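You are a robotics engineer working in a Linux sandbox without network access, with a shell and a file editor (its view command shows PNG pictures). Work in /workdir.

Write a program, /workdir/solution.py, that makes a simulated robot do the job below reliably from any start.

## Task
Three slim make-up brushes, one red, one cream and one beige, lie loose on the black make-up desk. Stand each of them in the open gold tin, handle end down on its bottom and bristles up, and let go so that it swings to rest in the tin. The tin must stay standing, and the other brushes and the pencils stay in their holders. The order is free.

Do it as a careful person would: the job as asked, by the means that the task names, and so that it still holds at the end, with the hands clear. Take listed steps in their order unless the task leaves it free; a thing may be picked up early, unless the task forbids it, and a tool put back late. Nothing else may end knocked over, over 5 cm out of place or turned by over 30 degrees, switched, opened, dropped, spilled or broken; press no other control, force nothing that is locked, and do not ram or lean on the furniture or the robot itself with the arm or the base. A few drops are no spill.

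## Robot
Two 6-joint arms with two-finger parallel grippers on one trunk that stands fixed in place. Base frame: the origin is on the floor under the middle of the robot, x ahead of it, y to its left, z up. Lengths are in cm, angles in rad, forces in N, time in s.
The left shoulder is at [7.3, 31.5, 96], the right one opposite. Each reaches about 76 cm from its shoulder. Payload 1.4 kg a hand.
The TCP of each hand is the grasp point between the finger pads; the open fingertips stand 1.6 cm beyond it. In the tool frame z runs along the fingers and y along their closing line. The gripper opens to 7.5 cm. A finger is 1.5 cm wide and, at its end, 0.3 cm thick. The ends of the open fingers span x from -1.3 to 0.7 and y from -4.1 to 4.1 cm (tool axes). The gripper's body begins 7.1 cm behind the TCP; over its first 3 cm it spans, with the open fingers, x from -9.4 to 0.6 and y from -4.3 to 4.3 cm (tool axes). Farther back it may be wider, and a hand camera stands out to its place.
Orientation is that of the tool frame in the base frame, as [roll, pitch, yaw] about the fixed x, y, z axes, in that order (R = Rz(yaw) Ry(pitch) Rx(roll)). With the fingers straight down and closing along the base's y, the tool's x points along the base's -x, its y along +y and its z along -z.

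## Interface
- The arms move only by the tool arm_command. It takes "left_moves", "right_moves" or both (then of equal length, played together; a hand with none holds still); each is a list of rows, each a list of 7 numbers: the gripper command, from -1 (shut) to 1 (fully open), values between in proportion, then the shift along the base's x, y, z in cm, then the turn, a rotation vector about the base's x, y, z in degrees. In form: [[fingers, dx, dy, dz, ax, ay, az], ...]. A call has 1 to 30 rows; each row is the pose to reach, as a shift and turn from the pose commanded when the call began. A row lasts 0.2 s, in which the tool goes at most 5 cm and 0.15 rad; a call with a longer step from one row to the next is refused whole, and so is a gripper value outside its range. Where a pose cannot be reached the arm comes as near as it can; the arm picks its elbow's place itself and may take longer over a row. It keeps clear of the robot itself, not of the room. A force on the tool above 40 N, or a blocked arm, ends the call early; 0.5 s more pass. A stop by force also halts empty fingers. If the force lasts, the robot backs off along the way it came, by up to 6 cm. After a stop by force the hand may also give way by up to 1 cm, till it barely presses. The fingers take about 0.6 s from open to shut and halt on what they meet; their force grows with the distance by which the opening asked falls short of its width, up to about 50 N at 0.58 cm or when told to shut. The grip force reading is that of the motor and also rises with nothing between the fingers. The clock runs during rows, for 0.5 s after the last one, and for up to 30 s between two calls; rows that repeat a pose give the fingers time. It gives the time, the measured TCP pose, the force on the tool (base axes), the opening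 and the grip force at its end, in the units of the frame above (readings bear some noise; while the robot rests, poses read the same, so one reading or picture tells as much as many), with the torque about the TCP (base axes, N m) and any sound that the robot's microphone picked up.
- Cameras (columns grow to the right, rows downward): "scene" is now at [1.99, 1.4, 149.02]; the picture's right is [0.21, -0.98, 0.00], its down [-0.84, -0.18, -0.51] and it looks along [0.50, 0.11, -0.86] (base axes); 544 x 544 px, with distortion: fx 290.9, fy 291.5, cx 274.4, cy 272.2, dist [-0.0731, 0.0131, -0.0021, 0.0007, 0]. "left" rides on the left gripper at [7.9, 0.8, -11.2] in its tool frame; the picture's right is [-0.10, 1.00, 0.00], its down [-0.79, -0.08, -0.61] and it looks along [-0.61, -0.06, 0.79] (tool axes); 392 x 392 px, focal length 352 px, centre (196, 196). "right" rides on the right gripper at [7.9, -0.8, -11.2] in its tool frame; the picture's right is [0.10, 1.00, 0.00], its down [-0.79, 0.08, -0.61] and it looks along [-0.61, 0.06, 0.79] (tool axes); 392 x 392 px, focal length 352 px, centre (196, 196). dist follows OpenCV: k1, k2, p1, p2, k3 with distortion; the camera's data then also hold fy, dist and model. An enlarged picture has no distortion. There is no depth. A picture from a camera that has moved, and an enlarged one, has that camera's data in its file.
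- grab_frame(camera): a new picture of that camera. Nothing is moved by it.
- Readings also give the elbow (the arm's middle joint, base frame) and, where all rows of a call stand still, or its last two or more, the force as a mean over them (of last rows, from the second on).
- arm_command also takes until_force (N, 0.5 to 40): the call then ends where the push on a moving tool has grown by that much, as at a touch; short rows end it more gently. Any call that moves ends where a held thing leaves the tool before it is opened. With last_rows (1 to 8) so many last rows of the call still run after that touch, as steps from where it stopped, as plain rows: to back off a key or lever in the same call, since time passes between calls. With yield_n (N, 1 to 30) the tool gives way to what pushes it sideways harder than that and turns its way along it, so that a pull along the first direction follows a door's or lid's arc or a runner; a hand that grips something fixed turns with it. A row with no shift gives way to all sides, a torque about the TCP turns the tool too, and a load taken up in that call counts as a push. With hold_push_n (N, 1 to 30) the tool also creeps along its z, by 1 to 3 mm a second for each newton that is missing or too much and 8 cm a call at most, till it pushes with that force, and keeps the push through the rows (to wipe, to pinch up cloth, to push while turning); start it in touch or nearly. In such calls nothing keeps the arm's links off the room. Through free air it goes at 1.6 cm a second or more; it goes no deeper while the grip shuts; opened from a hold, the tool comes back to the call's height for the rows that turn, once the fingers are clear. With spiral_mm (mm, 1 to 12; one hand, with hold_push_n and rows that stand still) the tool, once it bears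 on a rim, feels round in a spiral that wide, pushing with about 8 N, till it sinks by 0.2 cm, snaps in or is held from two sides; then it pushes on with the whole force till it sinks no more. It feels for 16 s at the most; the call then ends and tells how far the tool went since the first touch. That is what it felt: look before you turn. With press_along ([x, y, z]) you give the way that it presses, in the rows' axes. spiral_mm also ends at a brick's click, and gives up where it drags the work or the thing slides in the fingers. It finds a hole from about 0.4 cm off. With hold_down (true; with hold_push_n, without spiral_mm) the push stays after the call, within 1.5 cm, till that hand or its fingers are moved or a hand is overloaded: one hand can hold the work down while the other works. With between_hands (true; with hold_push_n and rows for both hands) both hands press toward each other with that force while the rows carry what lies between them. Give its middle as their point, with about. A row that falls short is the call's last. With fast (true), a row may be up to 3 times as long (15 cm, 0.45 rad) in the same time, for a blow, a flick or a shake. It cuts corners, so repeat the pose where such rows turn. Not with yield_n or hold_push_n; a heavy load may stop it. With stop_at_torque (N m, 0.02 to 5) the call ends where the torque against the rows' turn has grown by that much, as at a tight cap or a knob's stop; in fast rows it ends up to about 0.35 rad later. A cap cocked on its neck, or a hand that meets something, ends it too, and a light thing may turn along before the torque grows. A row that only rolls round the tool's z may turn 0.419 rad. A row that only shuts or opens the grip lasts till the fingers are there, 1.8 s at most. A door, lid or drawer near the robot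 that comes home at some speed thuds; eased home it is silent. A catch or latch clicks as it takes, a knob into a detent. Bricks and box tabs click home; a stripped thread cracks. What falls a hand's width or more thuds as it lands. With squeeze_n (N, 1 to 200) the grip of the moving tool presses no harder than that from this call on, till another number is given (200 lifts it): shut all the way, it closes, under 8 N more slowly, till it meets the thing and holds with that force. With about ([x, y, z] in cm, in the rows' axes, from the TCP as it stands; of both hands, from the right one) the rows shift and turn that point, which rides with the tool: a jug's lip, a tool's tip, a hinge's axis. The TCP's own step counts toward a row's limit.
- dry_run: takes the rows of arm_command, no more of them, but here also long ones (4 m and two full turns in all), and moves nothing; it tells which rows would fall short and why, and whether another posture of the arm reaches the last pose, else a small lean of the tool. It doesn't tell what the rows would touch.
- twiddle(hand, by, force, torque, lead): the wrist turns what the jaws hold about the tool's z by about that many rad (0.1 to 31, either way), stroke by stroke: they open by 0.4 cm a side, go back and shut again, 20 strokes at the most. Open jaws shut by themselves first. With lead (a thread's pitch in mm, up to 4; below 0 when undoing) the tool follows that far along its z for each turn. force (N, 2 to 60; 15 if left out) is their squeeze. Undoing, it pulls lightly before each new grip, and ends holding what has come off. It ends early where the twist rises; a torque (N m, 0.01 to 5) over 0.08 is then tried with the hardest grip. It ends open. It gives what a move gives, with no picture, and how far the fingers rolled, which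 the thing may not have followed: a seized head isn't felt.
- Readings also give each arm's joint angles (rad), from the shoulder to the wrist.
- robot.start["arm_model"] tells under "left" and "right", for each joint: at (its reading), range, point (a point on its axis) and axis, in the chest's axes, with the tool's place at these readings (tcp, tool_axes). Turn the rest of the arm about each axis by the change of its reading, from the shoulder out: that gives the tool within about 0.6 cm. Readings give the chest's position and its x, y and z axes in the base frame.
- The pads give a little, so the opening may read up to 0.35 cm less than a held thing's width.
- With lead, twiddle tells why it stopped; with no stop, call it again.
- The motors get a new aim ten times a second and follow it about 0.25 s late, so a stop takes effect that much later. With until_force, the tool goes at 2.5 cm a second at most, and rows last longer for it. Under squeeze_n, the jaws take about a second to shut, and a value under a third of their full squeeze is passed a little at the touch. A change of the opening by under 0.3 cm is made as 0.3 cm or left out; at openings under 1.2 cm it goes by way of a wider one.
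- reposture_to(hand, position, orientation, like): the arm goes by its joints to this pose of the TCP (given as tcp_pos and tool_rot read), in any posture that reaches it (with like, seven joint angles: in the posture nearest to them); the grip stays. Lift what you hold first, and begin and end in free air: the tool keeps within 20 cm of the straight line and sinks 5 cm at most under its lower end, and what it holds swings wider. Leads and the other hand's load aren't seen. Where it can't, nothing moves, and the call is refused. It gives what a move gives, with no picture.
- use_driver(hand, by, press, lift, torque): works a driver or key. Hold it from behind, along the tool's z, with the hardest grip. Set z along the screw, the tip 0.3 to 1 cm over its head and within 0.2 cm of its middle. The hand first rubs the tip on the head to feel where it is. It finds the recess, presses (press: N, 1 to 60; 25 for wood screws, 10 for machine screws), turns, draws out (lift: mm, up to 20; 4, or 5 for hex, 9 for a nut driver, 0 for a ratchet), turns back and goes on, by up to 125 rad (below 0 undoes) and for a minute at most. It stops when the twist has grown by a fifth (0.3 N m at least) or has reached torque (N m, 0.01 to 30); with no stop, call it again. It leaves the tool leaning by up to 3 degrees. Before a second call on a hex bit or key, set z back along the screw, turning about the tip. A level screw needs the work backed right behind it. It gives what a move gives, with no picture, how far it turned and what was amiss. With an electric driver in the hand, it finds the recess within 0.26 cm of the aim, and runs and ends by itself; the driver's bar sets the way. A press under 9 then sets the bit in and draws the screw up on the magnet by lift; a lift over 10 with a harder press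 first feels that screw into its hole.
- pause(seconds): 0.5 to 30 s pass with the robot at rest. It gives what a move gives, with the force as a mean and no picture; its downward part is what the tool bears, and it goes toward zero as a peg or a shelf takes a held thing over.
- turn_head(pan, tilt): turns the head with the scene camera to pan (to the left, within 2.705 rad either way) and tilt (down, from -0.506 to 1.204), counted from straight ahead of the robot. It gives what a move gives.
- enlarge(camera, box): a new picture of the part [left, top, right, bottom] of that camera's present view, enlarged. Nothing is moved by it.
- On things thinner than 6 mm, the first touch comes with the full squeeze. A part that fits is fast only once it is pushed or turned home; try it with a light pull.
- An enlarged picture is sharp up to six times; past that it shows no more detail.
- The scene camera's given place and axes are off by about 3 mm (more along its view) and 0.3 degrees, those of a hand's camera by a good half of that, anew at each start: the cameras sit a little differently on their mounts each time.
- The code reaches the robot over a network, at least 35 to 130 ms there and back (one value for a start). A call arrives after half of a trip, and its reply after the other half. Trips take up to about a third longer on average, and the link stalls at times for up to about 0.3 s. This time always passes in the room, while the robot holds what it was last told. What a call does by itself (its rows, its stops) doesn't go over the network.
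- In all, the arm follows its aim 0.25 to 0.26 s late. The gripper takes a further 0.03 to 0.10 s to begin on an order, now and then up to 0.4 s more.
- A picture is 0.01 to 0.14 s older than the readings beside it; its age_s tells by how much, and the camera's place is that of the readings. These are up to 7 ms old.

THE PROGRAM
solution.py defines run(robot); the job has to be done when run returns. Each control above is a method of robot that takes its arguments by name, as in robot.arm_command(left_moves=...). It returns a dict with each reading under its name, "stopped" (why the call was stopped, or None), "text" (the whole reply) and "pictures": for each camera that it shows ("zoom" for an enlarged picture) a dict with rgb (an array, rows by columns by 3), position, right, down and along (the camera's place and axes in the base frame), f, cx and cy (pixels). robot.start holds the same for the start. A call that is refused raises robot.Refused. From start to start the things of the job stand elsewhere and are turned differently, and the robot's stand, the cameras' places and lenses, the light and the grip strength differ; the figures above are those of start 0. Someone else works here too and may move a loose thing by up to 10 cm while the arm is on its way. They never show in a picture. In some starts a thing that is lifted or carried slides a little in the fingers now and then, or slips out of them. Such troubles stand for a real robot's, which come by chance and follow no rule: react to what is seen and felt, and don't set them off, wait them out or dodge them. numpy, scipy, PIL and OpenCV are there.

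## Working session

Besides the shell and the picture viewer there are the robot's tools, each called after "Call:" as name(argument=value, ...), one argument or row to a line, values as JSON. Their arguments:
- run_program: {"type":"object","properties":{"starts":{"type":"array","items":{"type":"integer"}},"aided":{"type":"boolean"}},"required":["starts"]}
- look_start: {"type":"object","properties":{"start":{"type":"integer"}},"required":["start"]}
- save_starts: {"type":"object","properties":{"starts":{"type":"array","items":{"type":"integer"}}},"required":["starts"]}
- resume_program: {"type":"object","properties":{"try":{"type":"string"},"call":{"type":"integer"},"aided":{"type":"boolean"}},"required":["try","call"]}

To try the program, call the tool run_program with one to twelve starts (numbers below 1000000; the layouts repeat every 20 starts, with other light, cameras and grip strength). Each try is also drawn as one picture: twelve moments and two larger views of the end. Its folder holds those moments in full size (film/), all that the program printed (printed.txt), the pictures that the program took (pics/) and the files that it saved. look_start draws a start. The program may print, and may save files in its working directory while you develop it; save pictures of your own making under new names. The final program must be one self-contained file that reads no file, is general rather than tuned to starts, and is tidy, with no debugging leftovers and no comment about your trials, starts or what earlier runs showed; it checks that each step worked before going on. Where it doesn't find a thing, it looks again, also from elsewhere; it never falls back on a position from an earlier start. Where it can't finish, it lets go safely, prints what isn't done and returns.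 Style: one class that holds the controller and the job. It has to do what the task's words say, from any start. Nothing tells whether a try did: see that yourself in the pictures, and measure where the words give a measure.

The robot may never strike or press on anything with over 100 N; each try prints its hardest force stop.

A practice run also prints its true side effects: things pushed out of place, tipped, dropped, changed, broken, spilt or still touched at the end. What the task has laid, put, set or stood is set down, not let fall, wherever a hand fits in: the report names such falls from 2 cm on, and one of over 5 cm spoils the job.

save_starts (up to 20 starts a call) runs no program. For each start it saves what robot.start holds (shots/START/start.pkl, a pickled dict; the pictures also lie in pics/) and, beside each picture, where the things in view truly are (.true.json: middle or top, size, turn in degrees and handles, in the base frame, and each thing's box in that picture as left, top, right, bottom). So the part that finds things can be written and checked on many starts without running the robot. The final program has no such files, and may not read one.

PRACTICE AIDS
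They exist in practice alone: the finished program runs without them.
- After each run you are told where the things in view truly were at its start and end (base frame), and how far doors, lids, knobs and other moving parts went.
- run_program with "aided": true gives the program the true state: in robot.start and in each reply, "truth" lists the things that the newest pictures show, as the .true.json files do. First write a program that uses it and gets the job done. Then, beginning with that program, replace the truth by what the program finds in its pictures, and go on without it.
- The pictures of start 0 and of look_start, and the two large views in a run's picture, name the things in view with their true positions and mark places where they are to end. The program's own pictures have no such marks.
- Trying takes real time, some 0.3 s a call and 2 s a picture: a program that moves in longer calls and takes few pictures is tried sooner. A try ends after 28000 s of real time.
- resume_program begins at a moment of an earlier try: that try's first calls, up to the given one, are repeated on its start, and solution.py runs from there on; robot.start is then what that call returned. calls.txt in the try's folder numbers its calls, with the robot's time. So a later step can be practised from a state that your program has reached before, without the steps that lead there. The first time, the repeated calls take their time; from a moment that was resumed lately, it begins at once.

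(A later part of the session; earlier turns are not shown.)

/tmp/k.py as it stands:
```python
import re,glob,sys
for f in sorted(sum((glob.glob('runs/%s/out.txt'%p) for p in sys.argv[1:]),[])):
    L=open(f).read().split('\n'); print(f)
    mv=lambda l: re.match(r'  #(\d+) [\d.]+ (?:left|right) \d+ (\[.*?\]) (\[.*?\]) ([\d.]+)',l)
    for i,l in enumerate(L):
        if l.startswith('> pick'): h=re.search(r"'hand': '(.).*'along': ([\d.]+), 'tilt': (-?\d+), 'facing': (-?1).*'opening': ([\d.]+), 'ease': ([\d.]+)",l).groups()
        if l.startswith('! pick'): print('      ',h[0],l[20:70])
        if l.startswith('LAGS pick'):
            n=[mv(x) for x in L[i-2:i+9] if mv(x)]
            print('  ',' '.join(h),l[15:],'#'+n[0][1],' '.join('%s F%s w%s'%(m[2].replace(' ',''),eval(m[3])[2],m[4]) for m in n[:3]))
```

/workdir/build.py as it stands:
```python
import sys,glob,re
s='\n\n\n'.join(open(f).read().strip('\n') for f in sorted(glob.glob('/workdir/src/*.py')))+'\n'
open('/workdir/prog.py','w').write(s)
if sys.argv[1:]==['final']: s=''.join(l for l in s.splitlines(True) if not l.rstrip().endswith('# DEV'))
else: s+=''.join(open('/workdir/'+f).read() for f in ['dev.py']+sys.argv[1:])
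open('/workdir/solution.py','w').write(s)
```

Call:
run_program(
  starts=[61,66,70],
  aided=true,
)

```text
start 61: the program ran to its end; ended at 49 s after 35 calls; force stops 0; side effects: none; picture: runs/013_start61/film.png
truly, at the start (base frame, cm): blending brush middle [51.1, 24.2, 74.5], turned 0.0 degrees; gold tin top [65.2, 12.0, 74.4], turned 162.0 degrees; brow brush middle [52.0, 4.0, 74.5], turned 0.0 degrees; eyeshadow brush middle [44.6, 13.4, 74.5], turned 0.0 degrees; foundation cap middle [44.9, -14.1, 83.0], turned 8.0 degrees; perfume cap middle [41.2, -19.2, 78.6], turned 20.0 degrees; foundation bottle middle [44.9, -14.1, 78.3], turned 8.0 degrees; perfume bottle middle [41.2, -19.2, 75.9], turned 20.0 degrees; face mist bottle middle [45.4, -25.6, 79.9], turned -8.0 degrees; kabuki brush middle [51.2, -21.7, 77.5], turned 0.0 degrees; lash glue box middle [56.8, -15.5, 75.0], turned 5.0 degrees; powder brush middle [66.0, -0.7, 82.7], turned 2.0 degrees; blotting paper pack middle [48.4, -30.4, 74.2], turned 28.0 degrees; powder compact lid middle [44.1, -34.2, 75.4], turned to -0.0 degrees (shut 0.0, open 125.0); powder compact middle [44.1, -34.2, 74.5], turned 10.0 degrees; cheek brush middle [69.4, -1.0, 81.2], turned 0.0 degrees
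truly, at the end (base frame, cm): blending brush middle [51.1, 24.2, 74.5], turned 0.0 degrees; gold tin top [65.2, 12.0, 74.4], turned 162.0 degrees; brow brush middle [46.8, 7.4, 74.5], turned -8.0 degrees; eyeshadow brush middle [44.6, 13.4, 74.5], turned 0.0 degrees; face mist pump middle [45.4, -25.6, 87.3], slid to -0.0 (shut 0.0, open 0.5); perfume cap middle [41.2, -19.2, 78.6], turned 20.0 degrees; face mist bottle middle [45.4, -25.6, 79.9], turned -8.0 degrees; foundation cap middle [44.9, -14.1, 83.0], turned 8.0 degrees; blush brush middle [49.3, 63.2, 82.7], turned -1.0 degrees; perfume bottle middle [41.2, -19.2, 75.9], turned 20.0 degrees; powder compact lid middle [44.1, -34.2, 75.4], turned to -0.0 degrees (shut 0.0, open 125.0); powder compact middle [44.1, -34.2, 74.5], turned 10.0 degrees; foundation bottle middle [44.9, -14.1, 78.3], turned 8.0 degrees; eyeshadow palette lid middle [38.1, 71.3, 75.4], turned to -0.0 degrees (shut 0.0, open 125.0); blotting paper pack middle [48.4, -30.4, 74.2], turned 28.0 degrees; kabuki brush middle [51.2, -21.7, 77.5], turned 0.0 degrees
truly, parts that move: powder compact lid turns from 0 (shut) to 125 (open) degrees: -0 at the start, -0 to -0 on the way, -0 at the end; eyeshadow palette lid turns from 0 (shut) to 125 (open) degrees: -0 at the start, -0 to -0 on the way, -0 at the end; face mist pump slides from 0 (shut) to 5 (open) mm: -0 at the start, -0 to -0 on the way, -0 at the end
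['ok', 'the brush is not under the han']

start 66: the program ran to its end; ended at 171 s after 140 calls; force stops 0; side effects: none; picture: runs/013_start66/film.png
truly, at the start (base frame, cm): blending brush middle [46.1, 24.2, 74.5], turned 0.0 degrees; brow brush middle [47.0, 4.0, 74.5], turned 0.0 degrees; eyeshadow brush middle [39.6, 13.4, 74.5], turned 0.0 degrees; foundation cap middle [39.9, -14.1, 83.0], turned 8.0 degrees; foundation bottle middle [39.9, -14.1, 78.3], turned 8.0 degrees; perfume cap middle [36.2, -19.2, 78.6], turned 20.0 degrees; perfume bottle middle [36.2, -19.2, 75.9], turned 20.0 degrees; face mist pump middle [40.4, -25.6, 87.3], slid to -0.0 (shut 0.0, open 0.5); face mist bottle middle [40.4, -25.6, 79.9], turned -8.0 degrees; body balm jar lid middle [51.3, 45.4, 80.5], turned 0.0 degrees; kabuki brush middle [46.2, -21.7, 77.5], turned 0.0 degrees; powder tin middle [53.4, 13.8, 78.1], turned -46.0 degrees; body balm jar middle [51.3, 45.4, 77.6], turned 0.0 degrees; lash glue box middle [51.8, -15.5, 75.0], turned 5.0 degrees; lipstick cap middle [48.8, -26.1, 79.4], turned 0.0 degrees; contour brush middle [50.6, 58.5, 82.2], turned 2.0 degrees
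truly, at the end (base frame, cm): blending brush middle [46.1, 24.2, 74.5], turned 0.0 degrees; gold tin top [53.4, 13.8, 74.4], turned -46.0 degrees; brow brush middle [45.1, 0.1, 74.5], turned 0.0 degrees; eyeshadow brush middle [39.6, 13.4, 74.5], turned 0.0 degrees; powder tin middle [53.4, 13.8, 78.1], turned -46.0 degrees; powder brush middle [61.0, -0.7, 82.7], turned 2.0 degrees; cheek brush middle [64.4, -1.0, 81.2], turned 0.0 degrees; brow pen middle [61.5, -6.1, 81.8], turned -4.0 degrees; brow pen cap middle [59.8, -8.0, 88.3], turned -4.0 degrees; brush pot middle [65.4, -3.4, 77.5], turned 2.0 degrees; buffing brush middle [65.3, -5.6, 80.3], turned 0.0 degrees; kabuki brush middle [46.2, -21.7, 77.5], turned 0.0 degrees; stipple brush middle [69.3, -0.8, 81.4], turned -1.0 degrees; blush brush middle [44.3, 63.2, 82.7], turned -1.0 degrees; highlight brush middle [69.2, -5.4, 80.2], turned 2.0 degrees; face mist bottle middle [40.4, -25.6, 79.9], turned -8.0 degrees
truly, parts that move: face mist pump slides from 0 (shut) to 5 (open) mm: -0 at the start, -0 to -0 on the way, -0 at the end; powder compact lid turns from 0 (shut) to 125 (open) degrees: -0 at the start, -0 to -0 on the way, -0 at the end; near tower top drawer slides from 0 (shut) to 270 (open) mm: 0 at the start, 0 to 0 on the way, 0 at the end
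['ok', 'the brush does not lie where i', 'ok', 'ok', 'ok', 'ok', 'ok']

start 70: the program ran to its end; ended at 48 s after 40 calls; force stops 0; side effects: none; picture: runs/013_start70/film.png
truly, at the start (base frame, cm): blending brush middle [46.1, 24.2, 74.5], turned 0.0 degrees; gold tin top [56.3, 29.0, 74.4], turned -151.0 degrees; brow brush middle [47.0, 4.0, 74.5], turned 0.0 degrees; eyeshadow brush middle [39.6, 13.4, 74.5], turned 0.0 degrees; foundation cap middle [39.9, -14.1, 83.0], turned 8.0 degrees; foundation bottle middle [39.9, -14.1, 78.3], turned 8.0 degrees; perfume cap middle [36.2, -19.2, 78.6], turned 20.0 degrees; perfume bottle middle [36.2, -19.2, 75.9], turned 20.0 degrees; face mist pump middle [40.4, -25.6, 87.3], slid to -0.0 (shut 0.0, open 0.5); face mist bottle middle [40.4, -25.6, 79.9], turned -8.0 degrees; string light button middle [1.1, 47.2, 109.2], slid to -0.0 (shut 0.0, open 0.3); kabuki brush middle [46.2, -21.7, 77.5], turned 0.0 degrees; powder brush middle [61.0, -0.7, 82.7], turned 2.0 degrees; lash glue box middle [51.8, -15.5, 75.0], turned 5.0 degrees; powder tin middle [56.3, 29.0, 78.1], turned -151.0 degrees; brow pen middle [61.5, -6.1, 81.8], turned -4.0 degrees
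truly, at the end (base frame, cm): blending brush middle [46.1, 24.2, 74.5], turned 0.0 degrees; gold tin top [56.3, 29.0, 74.4], turned -151.0 degrees; brow brush middle [46.0, -4.0, 74.5], turned -1.0 degrees; eyeshadow brush middle [39.6, 13.4, 74.5], turned 0.0 degrees; face mist pump middle [40.4, -25.6, 87.3], slid to -0.0 (shut 0.0, open 0.5); perfume cap middle [36.2, -19.2, 78.6], turned 20.0 degrees; face mist bottle middle [40.4, -25.6, 79.9], turned -8.0 degrees; foundation cap middle [39.9, -14.1, 83.0], turned 8.0 degrees; blush brush middle [44.3, 63.2, 82.7], turned -1.0 degrees; perfume bottle middle [36.2, -19.2, 75.9], turned 20.0 degrees; powder compact lid middle [39.1, -34.2, 75.4], turned to -0.0 degrees (shut 0.0, open 125.0); powder compact middle [39.1, -34.2, 74.5], turned 10.0 degrees; foundation bottle middle [39.9, -14.1, 78.3], turned 8.0 degrees; contour brush middle [50.6, 58.5, 82.2], turned 2.0 degrees; kabuki brush middle [46.2, -21.7, 77.5], turned 0.0 degrees; lipstick cap middle [48.8, -26.1, 79.4], turned 0.0 degrees
truly, parts that move: face mist pump slides from 0 (shut) to 5 (open) mm: -0 at the start, -0 to -0 on the way, -0 at the end; string light button slides from 0 (shut) to 3 (open) mm: -0 at the start, -0 to -0 on the way, -0 at the end; powder compact lid turns from 0 (shut) to 125 (open) degrees: -0 at the start, -0 to -0 on the way, -0 at the end; near tower top drawer slides from 0 (shut) to 270 (open) mm: -0 at the start, -0 to -0 on the way, -0 at the end
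['ok', 'the brush does not lie where i']
```

```bash
cd /workdir && python /tmp/k.py '013*' | cut -c1-200
```

```text
runs/013_start61/out.txt
   r 4 30 -1 4.0 1.07 [0.97 1.39] #12 [52.28,9.25,76.66] F3.4 w4.0 [52.47,9.41,76.77] F3.3 w1.7 [52.56,9.48,76.35] F4.0 w1.7
       r 'the brush is not under the hand')
runs/013_start66/out.txt
   r 4 20 -1 4.0 1.15 [1.3  1.78] #12 [46.48,10.36,77.19] F6.1 w4.0 [46.86,10.85,77.01] F4.3 w1.7 [46.86,10.86,76.96] F5.6 w1.7
       r 'the brush does not lie where it was seen')
   r 4 0 -1 4.0 1.02 [0.49 0.97 1.46] #40 [42.93,5.74,76.55] F4.2 w4.0 [42.81,5.76,76.3] F4.3 w1.7 [42.8,5.76,76.27] F4.9 w1.7
   r 4 0 -1 4.0 1.19 [0.7  1.06 1.53] #62 [43.51,6.35,76.61] F4.5 w4.03 [43.26,6.25,76.34] F3.6 w1.73 [43.23,6.27,76.3] F5.0 w1.73
   r 4 0 -1 4.0 1.24 [0.53 1.02 1.5 ] #84 [43.68,6.34,76.59] F3.9 w4.03 [43.53,6.41,76.34] F3.2 w1.73 [43.52,6.41,76.3] F4.8 w1.73
   r 4 0 -1 4.0 1.2 [0.52 1.02 1.5 ] #106 [43.84,6.47,76.59] F4.0 w4.03 [43.63,6.39,76.34] F4.4 w1.73 [43.68,6.35,76.32] F4.9 w1.73
   r 4 0 -1 4.0 1.04 [0.57 1.04 1.52] #128 [44.26,6.85,76.61] F2.8 w4.03 [43.95,6.82,76.38] F4.3 w1.73 [43.96,6.85,76.36] F4.1 w1.73
runs/013_start70/out.txt
   r 4 20 -1 4.0 1.5 [0.54 0.75 0.89 1.38] #14 [47.34,5.86,75.76] F5.3 w4.0 [47.24,5.82,75.41] F3.9 w1.7 [47.24,5.81,75.38] F5.7 w1.7
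       r 'the brush does not lie where it was seen')
```

View /workdir/my/m.png

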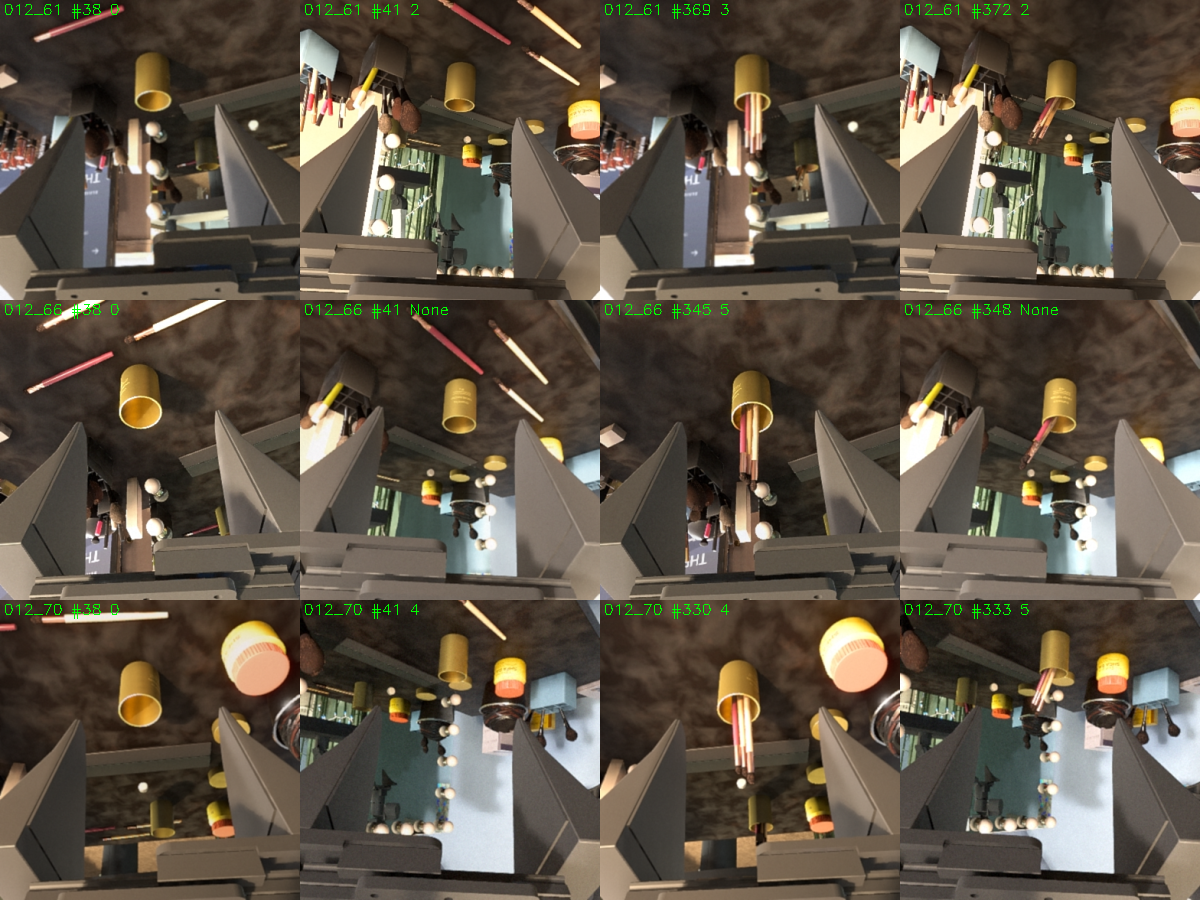

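```bash
cd /workdir && python build.py && cp -r src src_bak_013
```

```text
(no output)
```

Call:
run_program(
  starts=[74,75,76,77,78,79,80,81,89,93],
  aided=true,
)

```text
start 74: the program ran to its end; ended at 199 s after 189 calls; force stops 0; side effects: none; picture: runs/014_start74/film.png
truly, at the start (base frame, cm): blending brush middle [51.1, 24.2, 74.5], turned 0.0 degrees; gold tin top [58.9, 32.5, 74.4], turned 70.0 degrees; brow brush middle [52.0, 4.0, 74.5], turned 0.0 degrees; eyeshadow brush middle [44.6, 13.4, 74.5], turned 0.0 degrees; perfume cap middle [41.2, -19.2, 78.6], turned 20.0 degrees; foundation bottle middle [44.9, -14.1, 78.3], turned 8.0 degrees; face mist pump middle [45.4, -25.6, 87.3], slid to -0.0 (shut 0.0, open 0.5); perfume bottle middle [41.2, -19.2, 75.9], turned 20.0 degrees; string light button middle [6.1, 47.2, 109.2], slid to -0.0 (shut 0.0, open 0.3); face mist bottle middle [45.4, -25.6, 79.9], turned -8.0 degrees; powder tin middle [58.9, 32.5, 78.1], turned 70.0 degrees; kabuki brush middle [51.2, -21.7, 77.5], turned 0.0 degrees; body balm jar lid middle [56.3, 45.4, 80.5], turned 0.0 degrees; body balm jar middle [56.3, 45.4, 77.6], turned 0.0 degrees; lipstick cap middle [53.8, -26.1, 79.4], turned 0.0 degrees; lash glue box middle [56.8, -15.5, 75.0], turned 5.0 degrees
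truly, at the end (base frame, cm): blending brush middle [61.7, 32.9, 82.5], turned 100.0 degrees; gold tin top [59.5, 32.5, 74.4], turned 70.0 degrees; brow brush middle [61.1, 31.1, 81.9], turned 115.0 degrees; eyeshadow brush middle [61.4, 32.0, 81.9], turned 93.0 degrees; string light button middle [6.1, 47.2, 109.2], slid to -0.0 (shut 0.0, open 0.3); face mist pump middle [45.4, -25.6, 87.3], slid to -0.0 (shut 0.0, open 0.5); perfume cap middle [41.2, -19.2, 78.6], turned 20.0 degrees; face mist bottle middle [45.4, -25.6, 79.9], turned -8.0 degrees; foundation cap middle [44.9, -14.1, 83.0], turned 8.0 degrees; perfume bottle middle [41.2, -19.2, 75.9], turned 20.0 degrees; blush brush middle [49.3, 63.2, 82.7], turned -1.0 degrees; powder compact lid middle [44.1, -34.2, 75.4], turned to -0.0 degrees (shut 0.0, open 125.0); powder compact middle [44.1, -34.2, 74.5], turned 10.0 degrees; foundation bottle middle [44.9, -14.1, 78.3], turned 8.0 degrees; kabuki brush middle [51.2, -21.7, 77.5], turned 0.0 degrees; blotting paper pack middle [48.4, -30.4, 74.2], turned 28.0 degrees
truly, parts that move: face mist pump slides from 0 (shut) to 5 (open) mm: -0 at the start, -0 to -0 on the way, -0 at the end; string light button slides from 0 (shut) to 3 (open) mm: -0 at the start, -0 to -0 on the way, -0 at the end; eyeshadow palette lid turns from 0 (shut) to 125 (open) degrees: -0 at the start, -0 to -0 on the way, -0 at the end; powder compact lid turns from 0 (shut) to 125 (open) degrees: -0 at the start, -0 to -0 on the way, -0 at the end; bulb mirror button slides from 0 (shut) to 3 (open) mm: -0 at the start, -0 to -0 on the way, -0 at the end; far tower top drawer slides from 0 (shut) to 270 (open) mm: 0 at the start, 0 to 0 on the way, 0 at the end; near tower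 top drawer slides from 0 (shut) to 270 (open) mm: 0 at the start, 0 to 0 on the way, 0 at the end
All three brushes stand in the tin.

start 75: the program ran to its end; ended at 202 s after 181 calls; force stops 0; side effects: none; picture: runs/014_start75/film.png
truly, at the start (base frame, cm): blending brush middle [51.1, 24.2, 74.5], turned 0.0 degrees; gold tin top [64.9, 9.4, 74.4], turned 39.0 degrees; brow brush middle [52.0, 4.0, 74.5], turned 0.0 degrees; eyeshadow brush middle [44.6, 13.4, 74.5], turned 0.0 degrees; foundation cap middle [44.9, -14.1, 83.0], turned 8.0 degrees; perfume cap middle [41.2, -19.2, 78.6], turned 20.0 degrees; foundation bottle middle [44.9, -14.1, 78.3], turned 8.0 degrees; perfume bottle middle [41.2, -19.2, 75.9], turned 20.0 degrees; face mist bottle middle [45.4, -25.6, 79.9], turned -8.0 degrees; kabuki brush middle [51.2, -21.7, 77.5], turned 0.0 degrees; body balm jar middle [56.3, 45.4, 77.6], turned 0.0 degrees; string light button middle [6.1, 47.2, 109.2], slid to -0.0 (shut 0.0, open 0.3); lash glue box middle [56.8, -15.5, 75.0], turned 5.0 degrees; contour brush middle [55.6, 58.5, 82.2], turned 2.0 degrees; brow pen cap middle [64.8, -8.0, 88.3], turned -4.0 degrees; powder brush middle [66.0, -0.7, 82.7], turned 2.0 degrees
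truly, at the end (base frame, cm): blending brush middle [67.8, 8.9, 82.6], turned 61.0 degrees; gold tin top [65.5, 9.3, 74.4], turned 37.0 degrees; brow brush middle [66.4, 7.6, 81.8], turned 45.0 degrees; eyeshadow brush middle [67.2, 8.2, 81.9], turned 86.0 degrees; string light button middle [6.1, 47.2, 109.2], slid to -0.0 (shut 0.0, open 0.3); face mist pump middle [45.4, -25.6, 87.3], slid to -0.0 (shut 0.0, open 0.5); perfume cap middle [41.2, -19.2, 78.6], turned 20.0 degrees; face mist bottle middle [45.4, -25.6, 79.9], turned -8.0 degrees; foundation cap middle [44.9, -14.1, 83.0], turned 8.0 degrees; perfume bottle middle [41.2, -19.2, 75.9], turned 20.0 degrees; blush brush middle [49.3, 63.2, 82.7], turned -1.0 degrees; powder compact lid middle [44.1, -34.2, 75.4], turned to -0.0 degrees (shut 0.0, open 125.0); powder compact middle [44.1, -34.2, 74.5], turned 10.0 degrees; foundation bottle middle [44.9, -14.1, 78.3], turned 8.0 degrees; kabuki brush middle [51.2, -21.7, 77.5], turned 0.0 degrees; blotting paper pack middle [48.4, -30.4, 74.2], turned 28.0 degrees
truly, parts that move: string light button slides from 0 (shut) to 3 (open) mm: -0 at the start, -0 to -0 on the way, -0 at the end; powder compact lid turns from 0 (shut) to 125 (open) degrees: -0 at the start, -0 to -0 on the way, -0 at the end; face mist pump slides from 0 (shut) to 5 (open) mm: -0 at the start, -0 to -0 on the way, -0 at the end; bulb mirror button slides from 0 (shut) to 3 (open) mm: -0 at the start, -0 to -0 on the way, -0 at the end; far tower top drawer slides from 0 (shut) to 270 (open) mm: 0 at the start, 0 to 0 on the way, 0 at the end
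All three brushes stand in the tin.

start 76: the program ran to its end; ended at 219 s after 199 calls; force stops 0; side effects: none; picture: runs/014_start76/film.png
truly, at the start (base frame, cm): blending brush middle [46.1, 19.2, 74.5], turned 0.0 degrees; gold tin top [61.0, 18.9, 74.4], turned -82.0 degrees; brow brush middle [47.0, -1.0, 74.5], turned 0.0 degrees; eyeshadow brush middle [39.6, 8.4, 74.5], turned 0.0 degrees; foundation cap middle [39.9, -19.1, 83.0], turned 8.0 degrees; foundation bottle middle [39.9, -19.1, 78.3], turned 8.0 degrees; perfume cap middle [36.2, -24.2, 78.6], turned 20.0 degrees; perfume bottle middle [36.2, -24.2, 75.9], turned 20.0 degrees; body balm jar lid middle [51.3, 40.4, 80.5], turned 0.0 degrees; face mist bottle middle [40.4, -30.6, 79.9], turned -8.0 degrees; powder tin middle [61.0, 18.9, 78.1], turned -82.0 degrees; kabuki brush middle [46.2, -26.7, 77.5], turned 0.0 degrees; body balm jar middle [51.3, 40.4, 77.6], turned 0.0 degrees; lash glue box middle [51.8, -20.5, 75.0], turned 5.0 degrees; contour brush middle [50.6, 53.5, 82.2], turned 2.0 degrees; string light button middle [1.1, 42.2, 109.2], slid to -0.0 (shut 0.0, open 0.3)
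truly, at the end (base frame, cm): blending brush middle [63.6, 19.8, 82.5], turned 122.0 degrees; gold tin top [61.5, 18.8, 74.4], turned -82.0 degrees; brow brush middle [63.2, 17.8, 81.9], turned 106.0 degrees; eyeshadow brush middle [63.5, 18.8, 81.9], turned 127.0 degrees; face mist pump middle [40.4, -30.6, 87.3], slid to -0.0 (shut 0.0, open 0.5); foundation cap middle [39.9, -19.1, 83.0], turned 8.0 degrees; perfume cap middle [36.2, -24.2, 78.6], turned 20.0 degrees; blush brush middle [44.3, 58.2, 82.7], turned -1.0 degrees; string light button middle [1.1, 42.2, 109.2], slid to -0.0 (shut 0.0, open 0.3); face mist bottle middle [40.4, -30.6, 79.9], turned -8.0 degrees; perfume bottle middle [36.2, -24.2, 75.9], turned 20.0 degrees; foundation bottle middle [39.9, -19.1, 78.3], turned 8.0 degrees; eyeshadow palette lid middle [33.1, 66.3, 75.4], turned to -0.0 degrees (shut 0.0, open 125.0); contour brush middle [50.6, 53.5, 82.2], turned 2.0 degrees; fan brush middle [50.1, 59.2, 83.4], turned -2.0 degrees; powder compact lid middle [39.1, -39.2, 75.4], turned to -0.0 degrees (shut 0.0, open 125.0)
truly, parts that move: string light button slides from 0 (shut) to 3 (open) mm: -0 at the start, -0 to -0 on the way, -0 at the end; eyeshadow palette lid turns from 0 (shut) to 125 (open) degrees: -0 at the start, -0 to -0 on the way, -0 at the end; powder compact lid turns from 0 (shut) to 125 (open) degrees: -0 at the start, -0 to -0 on the way, -0 at the end; bulb mirror button slides from 0 (shut) to 3 (open) mm: -0 at the start, -0 to -0 on the way, -0 at the end; far tower top drawer slides from 0 (shut) to 270 (open) mm: 0 at the start, 0 to 0 on the way, 0 at the end; near tower top drawer slides from 0 (shut) to 270 (open) mm: 0 at the start, 0 to 0 on the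 way, 0 at the end; face mist pump slides from 0 (shut) to 5 (open) mm: -0 at the start, -0 to -0 on the way, -0 at the end
All three brushes stand in the tin.

start 77: the program ran to its end; ended at 309 s after 289 calls; force stops 0; side effects: none; picture: runs/014_start77/film.png
truly, at the start (base frame, cm): blending brush middle [46.1, 19.2, 74.5], turned 0.0 degrees; brow brush middle [47.0, -1.0, 74.5], turned 0.0 degrees; eyeshadow brush middle [39.6, 8.4, 74.5], turned 0.0 degrees; foundation cap middle [39.9, -19.1, 83.0], turned 8.0 degrees; foundation bottle middle [39.9, -19.1, 78.3], turned 8.0 degrees; perfume cap middle [36.2, -24.2, 78.6], turned 20.0 degrees; perfume bottle middle [36.2, -24.2, 75.9], turned 20.0 degrees; face mist pump middle [40.4, -30.6, 87.3], slid to -0.0 (shut 0.0, open 0.5); powder brush middle [61.0, -5.7, 82.7], turned 2.0 degrees; kabuki brush middle [46.2, -26.7, 77.5], turned 0.0 degrees; face mist bottle middle [40.4, -30.6, 79.9], turned -8.0 degrees; lash glue box middle [51.8, -20.5, 75.0], turned 5.0 degrees; powder tin middle [53.3, 8.1, 78.1], turned -89.0 degrees; cheek brush middle [64.4, -6.0, 81.2], turned 0.0 degrees; lipstick cap middle [48.8, -31.1, 79.4], turned 0.0 degrees; body balm jar lid middle [51.3, 40.4, 80.5], turned 0.0 degrees
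truly, at the end (base frame, cm): blending brush middle [55.8, 8.3, 82.5], turned 71.0 degrees; brow brush middle [54.9, 6.6, 81.9], turned 124.0 degrees; eyeshadow brush middle [55.4, 7.4, 81.8], turned 61.0 degrees; face mist pump middle [40.4, -30.6, 87.3], slid to -0.0 (shut 0.0, open 0.5); foundation cap middle [39.9, -19.1, 83.0], turned 8.0 degrees; perfume cap middle [36.2, -24.2, 78.6], turned 20.0 degrees; blush brush middle [44.3, 58.2, 82.7], turned -1.0 degrees; string light button middle [1.1, 42.2, 109.2], slid to -0.0 (shut 0.0, open 0.3); face mist bottle middle [40.4, -30.6, 79.9], turned -8.0 degrees; perfume bottle middle [36.2, -24.2, 75.9], turned 20.0 degrees; foundation bottle middle [39.9, -19.1, 78.3], turned 8.0 degrees; contour brush middle [50.6, 53.5, 82.2], turned 2.0 degrees; powder compact lid middle [39.1, -39.2, 75.4], turned to -0.0 degrees (shut 0.0, open 125.0); eyeshadow palette lid middle [33.1, 66.3, 75.4], turned to -0.0 degrees (shut 0.0, open 125.0); fan brush middle [50.1, 59.2, 83.4], turned -2.0 degrees; kabuki brush middle [46.2, -26.7, 77.5], turned 0.0 degrees
truly, parts that move: face mist pump slides from 0 (shut) to 5 (open) mm: -0 at the start, -0 to -0 on the way, -0 at the end; string light button slides from 0 (shut) to 3 (open) mm: -0 at the start, -0 to -0 on the way, -0 at the end; eyeshadow palette lid turns from 0 (shut) to 125 (open) degrees: -0 at the start, -0 to -0 on the way, -0 at the end; powder compact lid turns from 0 (shut) to 125 (open) degrees: -0 at the start, -0 to -0 on the way, -0 at the end; bulb mirror button slides from 0 (shut) to 3 (open) mm: -0 at the start, -0 to -0 on the way, -0 at the end; far tower top drawer slides from 0 (shut) to 270 (open) mm: 0 at the start, 0 to 0 on the way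, 0 at the end
Setback: the brush does not lie where it was seen.
All three brushes stand in the tin.

start 78: the program ran to its end; ended at 216 s after 200 calls; force stops 0; side effects: none; picture: runs/014_start78/film.png
truly, at the start (base frame, cm): blending brush middle [46.1, 24.2, 74.5], turned 0.0 degrees; gold tin top [55.1, 24.5, 74.4], turned -47.0 degrees; brow brush middle [47.0, 4.0, 74.5], turned 0.0 degrees; eyeshadow brush middle [39.6, 13.4, 74.5], turned 0.0 degrees; foundation cap middle [39.9, -14.1, 83.0], turned 8.0 degrees; foundation bottle middle [39.9, -14.1, 78.3], turned 8.0 degrees; perfume cap middle [36.2, -19.2, 78.6], turned 20.0 degrees; body balm jar lid middle [51.3, 45.4, 80.5], turned 0.0 degrees; perfume bottle middle [36.2, -19.2, 75.9], turned 20.0 degrees; powder tin middle [55.1, 24.5, 78.1], turned -47.0 degrees; face mist pump middle [40.4, -25.6, 87.3], slid to -0.0 (shut 0.0, open 0.5); body balm jar middle [51.3, 45.4, 77.6], turned 0.0 degrees; face mist bottle middle [40.4, -25.6, 79.9], turned -8.0 degrees; kabuki brush middle [46.2, -21.7, 77.5], turned 0.0 degrees; lash glue box middle [51.8, -15.5, 75.0], turned 5.0 degrees; contour brush middle [50.6, 58.5, 82.2], turned 2.0 degrees
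truly, at the end (base frame, cm): blending brush middle [57.8, 25.1, 82.5], turned 86.0 degrees; brow brush middle [57.2, 23.3, 81.9], turned -107.0 degrees; eyeshadow brush middle [57.5, 24.2, 81.8], turned 107.0 degrees; face mist pump middle [40.4, -25.6, 87.3], slid to -0.0 (shut 0.0, open 0.5); string light button middle [1.1, 47.2, 109.2], slid to -0.0 (shut 0.0, open 0.3); perfume cap middle [36.2, -19.2, 78.6], turned 20.0 degrees; face mist bottle middle [40.4, -25.6, 79.9], turned -8.0 degrees; foundation cap middle [39.9, -14.1, 83.0], turned 8.0 degrees; blush brush middle [44.3, 63.2, 82.7], turned -1.0 degrees; perfume bottle middle [36.2, -19.2, 75.9], turned 20.0 degrees; powder compact lid middle [39.1, -34.2, 75.4], turned to -0.0 degrees (shut 0.0, open 125.0); powder compact middle [39.1, -34.2, 74.5], turned 10.0 degrees; foundation bottle middle [39.9, -14.1, 78.3], turned 8.0 degrees; contour brush middle [50.6, 58.5, 82.2], turned 2.0 degrees; kabuki brush middle [46.2, -21.7, 77.5], turned 0.0 degrees; lipstick cap middle [48.8, -26.1, 79.4], turned 0.0 degrees
truly, parts that move: face mist pump slides from 0 (shut) to 5 (open) mm: -0 at the start, -0 to -0 on the way, -0 at the end; string light button slides from 0 (shut) to 3 (open) mm: -0 at the start, -0 to -0 on the way, -0 at the end; powder compact lid turns from 0 (shut) to 125 (open) degrees: -0 at the start, -0 to -0 on the way, -0 at the end; bulb mirror button slides from 0 (shut) to 3 (open) mm: -0 at the start, -0 to -0 on the way, -0 at the end
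Setback: the brush is not under the hand.
All three brushes stand in the tin.

start 79: the program ran to its end; ended at 207 s after 190 calls; force stops 0; side effects: none; picture: runs/014_start79/film.png
truly, at the start (base frame, cm): blending brush middle [46.1, 24.2, 74.5], turned 0.0 degrees; gold tin top [56.2, 27.8, 74.4], turned -87.0 degrees; brow brush middle [47.0, 4.0, 74.5], turned 0.0 degrees; eyeshadow brush middle [39.6, 13.4, 74.5], turned 0.0 degrees; body balm jar lid middle [51.3, 45.4, 80.5], turned 0.0 degrees; foundation cap middle [39.9, -14.1, 83.0], turned 8.0 degrees; body balm jar middle [51.3, 45.4, 77.6], turned 0.0 degrees; contour brush middle [50.6, 58.5, 82.2], turned 2.0 degrees; foundation bottle middle [39.9, -14.1, 78.3], turned 8.0 degrees; perfume cap middle [36.2, -19.2, 78.6], turned 20.0 degrees; brush holder middle [45.9, 60.6, 78.2], turned 8.0 degrees; powder tin middle [56.2, 27.8, 78.1], turned -87.0 degrees; perfume bottle middle [36.2, -19.2, 75.9], turned 20.0 degrees; braided hair piece middle [59.4, 56.9, 81.3], turned 0.0 degrees; mesh basket middle [59.4, 56.9, 78.0], turned 0.0 degrees; face mist bottle middle [40.4, -25.6, 79.9], turned -8.0 degrees
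truly, at the end (base frame, cm): blending brush middle [58.5, 29.5, 82.6], turned 94.0 degrees; gold tin top [56.9, 27.9, 74.4], turned -88.0 degrees; brow brush middle [58.8, 27.6, 81.8], turned 112.0 degrees; eyeshadow brush middle [58.8, 28.6, 81.9], turned 105.0 degrees; face mist pump middle [40.4, -25.6, 87.3], slid to -0.0 (shut 0.0, open 0.5); string light button middle [1.1, 47.2, 109.2], slid to -0.0 (shut 0.0, open 0.3); perfume cap middle [36.2, -19.2, 78.6], turned 20.0 degrees; face mist bottle middle [40.4, -25.6, 79.9], turned -8.0 degrees; foundation cap middle [39.9, -14.1, 83.0], turned 8.0 degrees; blush brush middle [44.3, 63.2, 82.7], turned -1.0 degrees; perfume bottle middle [36.2, -19.2, 75.9], turned 20.0 degrees; powder compact lid middle [39.1, -34.2, 75.4], turned to -0.0 degrees (shut 0.0, open 125.0); powder compact middle [39.1, -34.2, 74.5], turned 10.0 degrees; foundation bottle middle [39.9, -14.1, 78.3], turned 8.0 degrees; contour brush middle [50.6, 58.5, 82.2], turned 2.0 degrees; kabuki brush middle [46.2, -21.7, 77.5], turned 0.0 degrees
truly, parts that move: string light button slides from 0 (shut) to 3 (open) mm: -0 at the start, -0 to -0 on the way, -0 at the end; powder compact lid turns from 0 (shut) to 125 (open) degrees: -0 at the start, -0 to -0 on the way, -0 at the end; bulb mirror button slides from 0 (shut) to 3 (open) mm: -0 at the start, -0 to -0 on the way, -0 at the end; far tower top drawer slides from 0 (shut) to 270 (open) mm: 0 at the start, 0 to 0 on the way, 0 at the end; near tower top drawer slides from 0 (shut) to 270 (open) mm: 0 at the start, 0 to 0 on the way, 0 at the end; face mist pump slides from 0 (shut) to 5 (open) mm: -0 at the start, -0 to -0 on the way, -0 at the end
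All three brushes stand in the tin.

start 80: the program ran to its end; ended at 191 s after 184 calls; force stops 0; side effects: none; picture: runs/014_start80/film.png
truly, at the start (base frame, cm): blending brush middle [51.1, 24.2, 74.5], turned 0.0 degrees; gold tin top [66.0, 13.8, 74.4], turned 48.0 degrees; brow brush middle [52.0, 4.0, 74.5], turned 0.0 degrees; eyeshadow brush middle [44.6, 13.4, 74.5], turned 0.0 degrees; foundation cap middle [44.9, -14.1, 83.0], turned 8.0 degrees; perfume cap middle [41.2, -19.2, 78.6], turned 20.0 degrees; foundation bottle middle [44.9, -14.1, 78.3], turned 8.0 degrees; body balm jar lid middle [56.3, 45.4, 80.5], turned 0.0 degrees; perfume bottle middle [41.2, -19.2, 75.9], turned 20.0 degrees; face mist pump middle [45.4, -25.6, 87.3], slid to -0.0 (shut 0.0, open 0.5); body balm jar middle [56.3, 45.4, 77.6], turned 0.0 degrees; face mist bottle middle [45.4, -25.6, 79.9], turned -8.0 degrees; kabuki brush middle [51.2, -21.7, 77.5], turned 0.0 degrees; contour brush middle [55.6, 58.5, 82.2], turned 2.0 degrees; brush holder middle [50.9, 60.6, 78.2], turned 8.0 degrees; lash glue box middle [56.8, -15.5, 75.0], turned 5.0 degrees
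truly, at the end (base frame, cm): blending brush middle [68.7, 13.9, 82.6], turned 83.0 degrees; gold tin top [66.3, 13.9, 74.4], turned 47.0 degrees; brow brush middle [67.5, 12.4, 81.8], turned 58.0 degrees; eyeshadow brush middle [68.2, 13.1, 81.9], turned 104.0 degrees; string light button middle [6.1, 47.2, 109.2], slid to -0.0 (shut 0.0, open 0.3); face mist pump middle [45.4, -25.6, 87.3], slid to -0.0 (shut 0.0, open 0.5); perfume cap middle [41.2, -19.2, 78.6], turned 20.0 degrees; face mist bottle middle [45.4, -25.6, 79.9], turned -8.0 degrees; foundation cap middle [44.9, -14.1, 83.0], turned 8.0 degrees; perfume bottle middle [41.2, -19.2, 75.9], turned 20.0 degrees; blush brush middle [49.3, 63.2, 82.7], turned -1.0 degrees; powder compact lid middle [44.1, -34.2, 75.4], turned to -0.0 degrees (shut 0.0, open 125.0); powder compact middle [44.1, -34.2, 74.5], turned 10.0 degrees; foundation bottle middle [44.9, -14.1, 78.3], turned 8.0 degrees; kabuki brush middle [51.2, -21.7, 77.5], turned 0.0 degrees; blotting paper pack middle [48.4, -30.4, 74.2], turned 28.0 degrees
truly, parts that move: face mist pump slides from 0 (shut) to 5 (open) mm: -0 at the start, -0 to -0 on the way, -0 at the end; string light button slides from 0 (shut) to 3 (open) mm: -0 at the start, -0 to -0 on the way, -0 at the end; powder compact lid turns from 0 (shut) to 125 (open) degrees: -0 at the start, -0 to -0 on the way, -0 at the end; bulb mirror button slides from 0 (shut) to 3 (open) mm: -0 at the start, -0 to -0 on the way, -0 at the end; far tower top drawer slides from 0 (shut) to 270 (open) mm: 0 at the start, 0 to 0 on the way, 0 at the end
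All three brushes stand in the tin.

start 81: the program ran to its end; ended at 207 s after 196 calls; force stops 0; side effects: none; picture: runs/014_start81/film.png
truly, at the start (base frame, cm): blending brush middle [51.1, 24.2, 74.5], turned 0.0 degrees; gold tin top [65.2, 12.0, 74.4], turned 162.0 degrees; brow brush middle [52.0, 4.0, 74.5], turned 0.0 degrees; eyeshadow brush middle [44.6, 13.4, 74.5], turned 0.0 degrees; foundation cap middle [44.9, -14.1, 83.0], turned 8.0 degrees; perfume cap middle [41.2, -19.2, 78.6], turned 20.0 degrees; foundation bottle middle [44.9, -14.1, 78.3], turned 8.0 degrees; face mist pump middle [45.4, -25.6, 87.3], slid to -0.0 (shut 0.0, open 0.5); perfume bottle middle [41.2, -19.2, 75.9], turned 20.0 degrees; face mist bottle middle [45.4, -25.6, 79.9], turned -8.0 degrees; body balm jar lid middle [56.3, 45.4, 80.5], turned 0.0 degrees; kabuki brush middle [51.2, -21.7, 77.5], turned 0.0 degrees; body balm jar middle [56.3, 45.4, 77.6], turned 0.0 degrees; string light button middle [6.1, 47.2, 109.2], slid to -0.0 (shut 0.0, open 0.3); lipstick cap middle [53.8, -26.1, 79.4], turned 0.0 degrees; lash glue box middle [56.8, -15.5, 75.0], turned 5.0 degrees
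truly, at the end (base frame, cm): blending brush middle [67.6, 12.3, 82.5], turned 75.0 degrees; gold tin top [65.3, 12.0, 74.4], turned 162.0 degrees; brow brush middle [66.7, 10.6, 81.9], turned 57.0 degrees; eyeshadow brush middle [67.2, 11.4, 81.8], turned 78.0 degrees; string light button middle [6.1, 47.2, 109.2], slid to -0.0 (shut 0.0, open 0.3); face mist pump middle [45.4, -25.6, 87.3], slid to -0.0 (shut 0.0, open 0.5); perfume cap middle [41.2, -19.2, 78.6], turned 20.0 degrees; face mist bottle middle [45.4, -25.6, 79.9], turned -8.0 degrees; foundation cap middle [44.9, -14.1, 83.0], turned 8.0 degrees; blush brush middle [49.3, 63.2, 82.7], turned -1.0 degrees; perfume bottle middle [41.2, -19.2, 75.9], turned 20.0 degrees; powder compact lid middle [44.1, -34.2, 75.4], turned to -0.0 degrees (shut 0.0, open 125.0); powder compact middle [44.1, -34.2, 74.5], turned 10.0 degrees; foundation bottle middle [44.9, -14.1, 78.3], turned 8.0 degrees; eyeshadow palette lid middle [38.1, 71.3, 75.4], turned to -0.0 degrees (shut 0.0, open 125.0); blotting paper pack middle [48.4, -30.4, 74.2], turned 28.0 degrees
truly, parts that move: face mist pump slides from 0 (shut) to 5 (open) mm: -0 at the start, -0 to -0 on the way, -0 at the end; string light button slides from 0 (shut) to 3 (open) mm: -0 at the start, -0 to -0 on the way, -0 at the end; eyeshadow palette lid turns from 0 (shut) to 125 (open) degrees: -0 at the start, -0 to -0 on the way, -0 at the end; powder compact lid turns from 0 (shut) to 125 (open) degrees: -0 at the start, -0 to -0 on the way, -0 at the end; bulb mirror button slides from 0 (shut) to 3 (open) mm: -0 at the start, -0 to -0 on the way, -0 at the end; far tower top drawer slides from 0 (shut) to 270 (open) mm: 0 at the start, 0 to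 0 on the way, 0 at the end
All three brushes stand in the tin.

start 89: the program ran to its end; ended at 205 s after 195 calls; force stops 0; side effects: none; picture: runs/014_start89/film.png
truly, at the start (base frame, cm): blending brush middle [51.1, 24.2, 74.5], turned 0.0 degrees; gold tin top [65.1, 15.0, 74.4], turned -120.0 degrees; brow brush middle [52.0, 4.0, 74.5], turned 0.0 degrees; eyeshadow brush middle [44.6, 13.4, 74.5], turned 0.0 degrees; foundation cap middle [44.9, -14.1, 83.0], turned 8.0 degrees; perfume cap middle [41.2, -19.2, 78.6], turned 20.0 degrees; foundation bottle middle [44.9, -14.1, 78.3], turned 8.0 degrees; face mist pump middle [45.4, -25.6, 87.3], slid to -0.0 (shut 0.0, open 0.5); perfume bottle middle [41.2, -19.2, 75.9], turned 20.0 degrees; face mist bottle middle [45.4, -25.6, 79.9], turned -8.0 degrees; kabuki brush middle [51.2, -21.7, 77.5], turned 0.0 degrees; lipstick cap middle [53.8, -26.1, 79.4], turned 0.0 degrees; lash glue box middle [56.8, -15.5, 75.0], turned 5.0 degrees; mascara wand middle [57.2, -26.0, 81.9], turned 0.0 degrees; blotting paper pack middle [48.4, -30.4, 74.2], turned 28.0 degrees; mascara wand middle [57.3, -28.8, 81.4], turned 0.0 degrees
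truly, at the end (base frame, cm): blending brush middle [67.5, 15.5, 82.6], turned 115.0 degrees; gold tin top [65.3, 15.0, 74.4], turned -120.0 degrees; brow brush middle [66.8, 13.7, 81.8], turned 110.0 degrees; eyeshadow brush middle [67.3, 14.6, 81.9], turned 85.0 degrees; string light button middle [6.1, 47.2, 109.2], slid to -0.0 (shut 0.0, open 0.3); face mist pump middle [45.4, -25.6, 87.3], slid to -0.0 (shut 0.0, open 0.5); perfume cap middle [41.2, -19.2, 78.6], turned 20.0 degrees; face mist bottle middle [45.4, -25.6, 79.9], turned -8.0 degrees; foundation cap middle [44.9, -14.1, 83.0], turned 8.0 degrees; blush brush middle [49.3, 63.2, 82.7], turned -1.0 degrees; perfume bottle middle [41.2, -19.2, 75.9], turned 20.0 degrees; powder compact lid middle [44.1, -34.2, 75.4], turned to -0.0 degrees (shut 0.0, open 125.0); powder compact middle [44.1, -34.2, 74.5], turned 10.0 degrees; foundation bottle middle [44.9, -14.1, 78.3], turned 8.0 degrees; eyeshadow palette lid middle [38.1, 71.3, 75.4], turned to -0.0 degrees (shut 0.0, open 125.0); blotting paper pack middle [48.4, -30.4, 74.2], turned 28.0 degrees
truly, parts that move: face mist pump slides from 0 (shut) to 5 (open) mm: -0 at the start, -0 to -0 on the way, -0 at the end; string light button slides from 0 (shut) to 3 (open) mm: -0 at the start, -0 to -0 on the way, -0 at the end; powder compact lid turns from 0 (shut) to 125 (open) degrees: -0 at the start, -0 to -0 on the way, -0 at the end; eyeshadow palette lid turns from 0 (shut) to 125 (open) degrees: -0 at the start, -0 to -0 on the way, -0 at the end; bulb mirror button slides from 0 (shut) to 3 (open) mm: -0 at the start, -0 to -0 on the way, -0 at the end; far tower top drawer slides from 0 (shut) to 270 (open) mm: 0 at the start, 0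 to 0 on the way, 0 at the end
All three brushes stand in the tin.

start 93: the program ran to its end; ended at 216 s after 194 calls; force stops 0; side effects: none; picture: runs/014_start93/film.png
truly, at the start (base frame, cm): blending brush middle [46.1, 24.2, 74.5], turned 0.0 degrees; gold tin top [62.1, 11.6, 74.4], turned 156.0 degrees; brow brush middle [47.0, 4.0, 74.5], turned 0.0 degrees; eyeshadow brush middle [39.6, 13.4, 74.5], turned 0.0 degrees; foundation cap middle [39.9, -14.1, 83.0], turned 8.0 degrees; foundation bottle middle [39.9, -14.1, 78.3], turned 8.0 degrees; perfume cap middle [36.2, -19.2, 78.6], turned 20.0 degrees; perfume bottle middle [36.2, -19.2, 75.9], turned 20.0 degrees; face mist bottle middle [40.4, -25.6, 79.9], turned -8.0 degrees; kabuki brush middle [46.2, -21.7, 77.5], turned 0.0 degrees; lash glue box middle [51.8, -15.5, 75.0], turned 5.0 degrees; powder brush middle [61.0, -0.7, 82.7], turned 2.0 degrees; blotting paper pack middle [43.4, -30.4, 74.2], turned 28.0 degrees; powder compact lid middle [39.1, -34.2, 75.4], turned to -0.0 degrees (shut 0.0, open 125.0); powder compact middle [39.1, -34.2, 74.5], turned 10.0 degrees; body balm jar lid middle [51.3, 45.4, 80.5], turned 0.0 degrees
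truly, at the end (base frame, cm): blending brush middle [64.7, 11.9, 82.6], turned 81.0 degrees; gold tin top [62.3, 11.6, 74.4], turned 156.0 degrees; brow brush middle [63.7, 10.2, 81.8], turned 172.0 degrees; eyeshadow brush middle [64.2, 11.1, 81.9], turned 137.0 degrees; face mist pump middle [40.4, -25.6, 87.3], slid to -0.0 (shut 0.0, open 0.5); perfume cap middle [36.2, -19.2, 78.6], turned 20.0 degrees; face mist bottle middle [40.4, -25.6, 79.9], turned -8.0 degrees; foundation cap middle [39.9, -14.1, 83.0], turned 8.0 degrees; blush brush middle [44.3, 63.2, 82.7], turned -1.0 degrees; perfume bottle middle [36.2, -19.2, 75.9], turned 20.0 degrees; powder compact lid middle [39.1, -34.2, 75.4], turned to -0.0 degrees (shut 0.0, open 125.0); powder compact middle [39.1, -34.2, 74.5], turned 10.0 degrees; foundation bottle middle [39.9, -14.1, 78.3], turned 8.0 degrees; contour brush middle [50.6, 58.5, 82.2], turned 2.0 degrees; kabuki brush middle [46.2, -21.7, 77.5], turned 0.0 degrees; lipstick cap middle [48.8, -26.1, 79.4], turned 0.0 degrees
truly, parts that move: powder compact lid turns from 0 (shut) to 125 (open) degrees: -0 at the start, -0 to -0 on the way, -0 at the end; face mist pump slides from 0 (shut) to 5 (open) mm: -0 at the start, -0 to -0 on the way, -0 at the end; eyeshadow palette lid turns from 0 (shut) to 125 (open) degrees: -0 at the start, -0 to -0 on the way, -0 at the end; bulb mirror button slides from 0 (shut) to 3 (open) mm: -0 at the start, -0 to -0 on the way, -0 at the end
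All three brushes stand in the tin.
```

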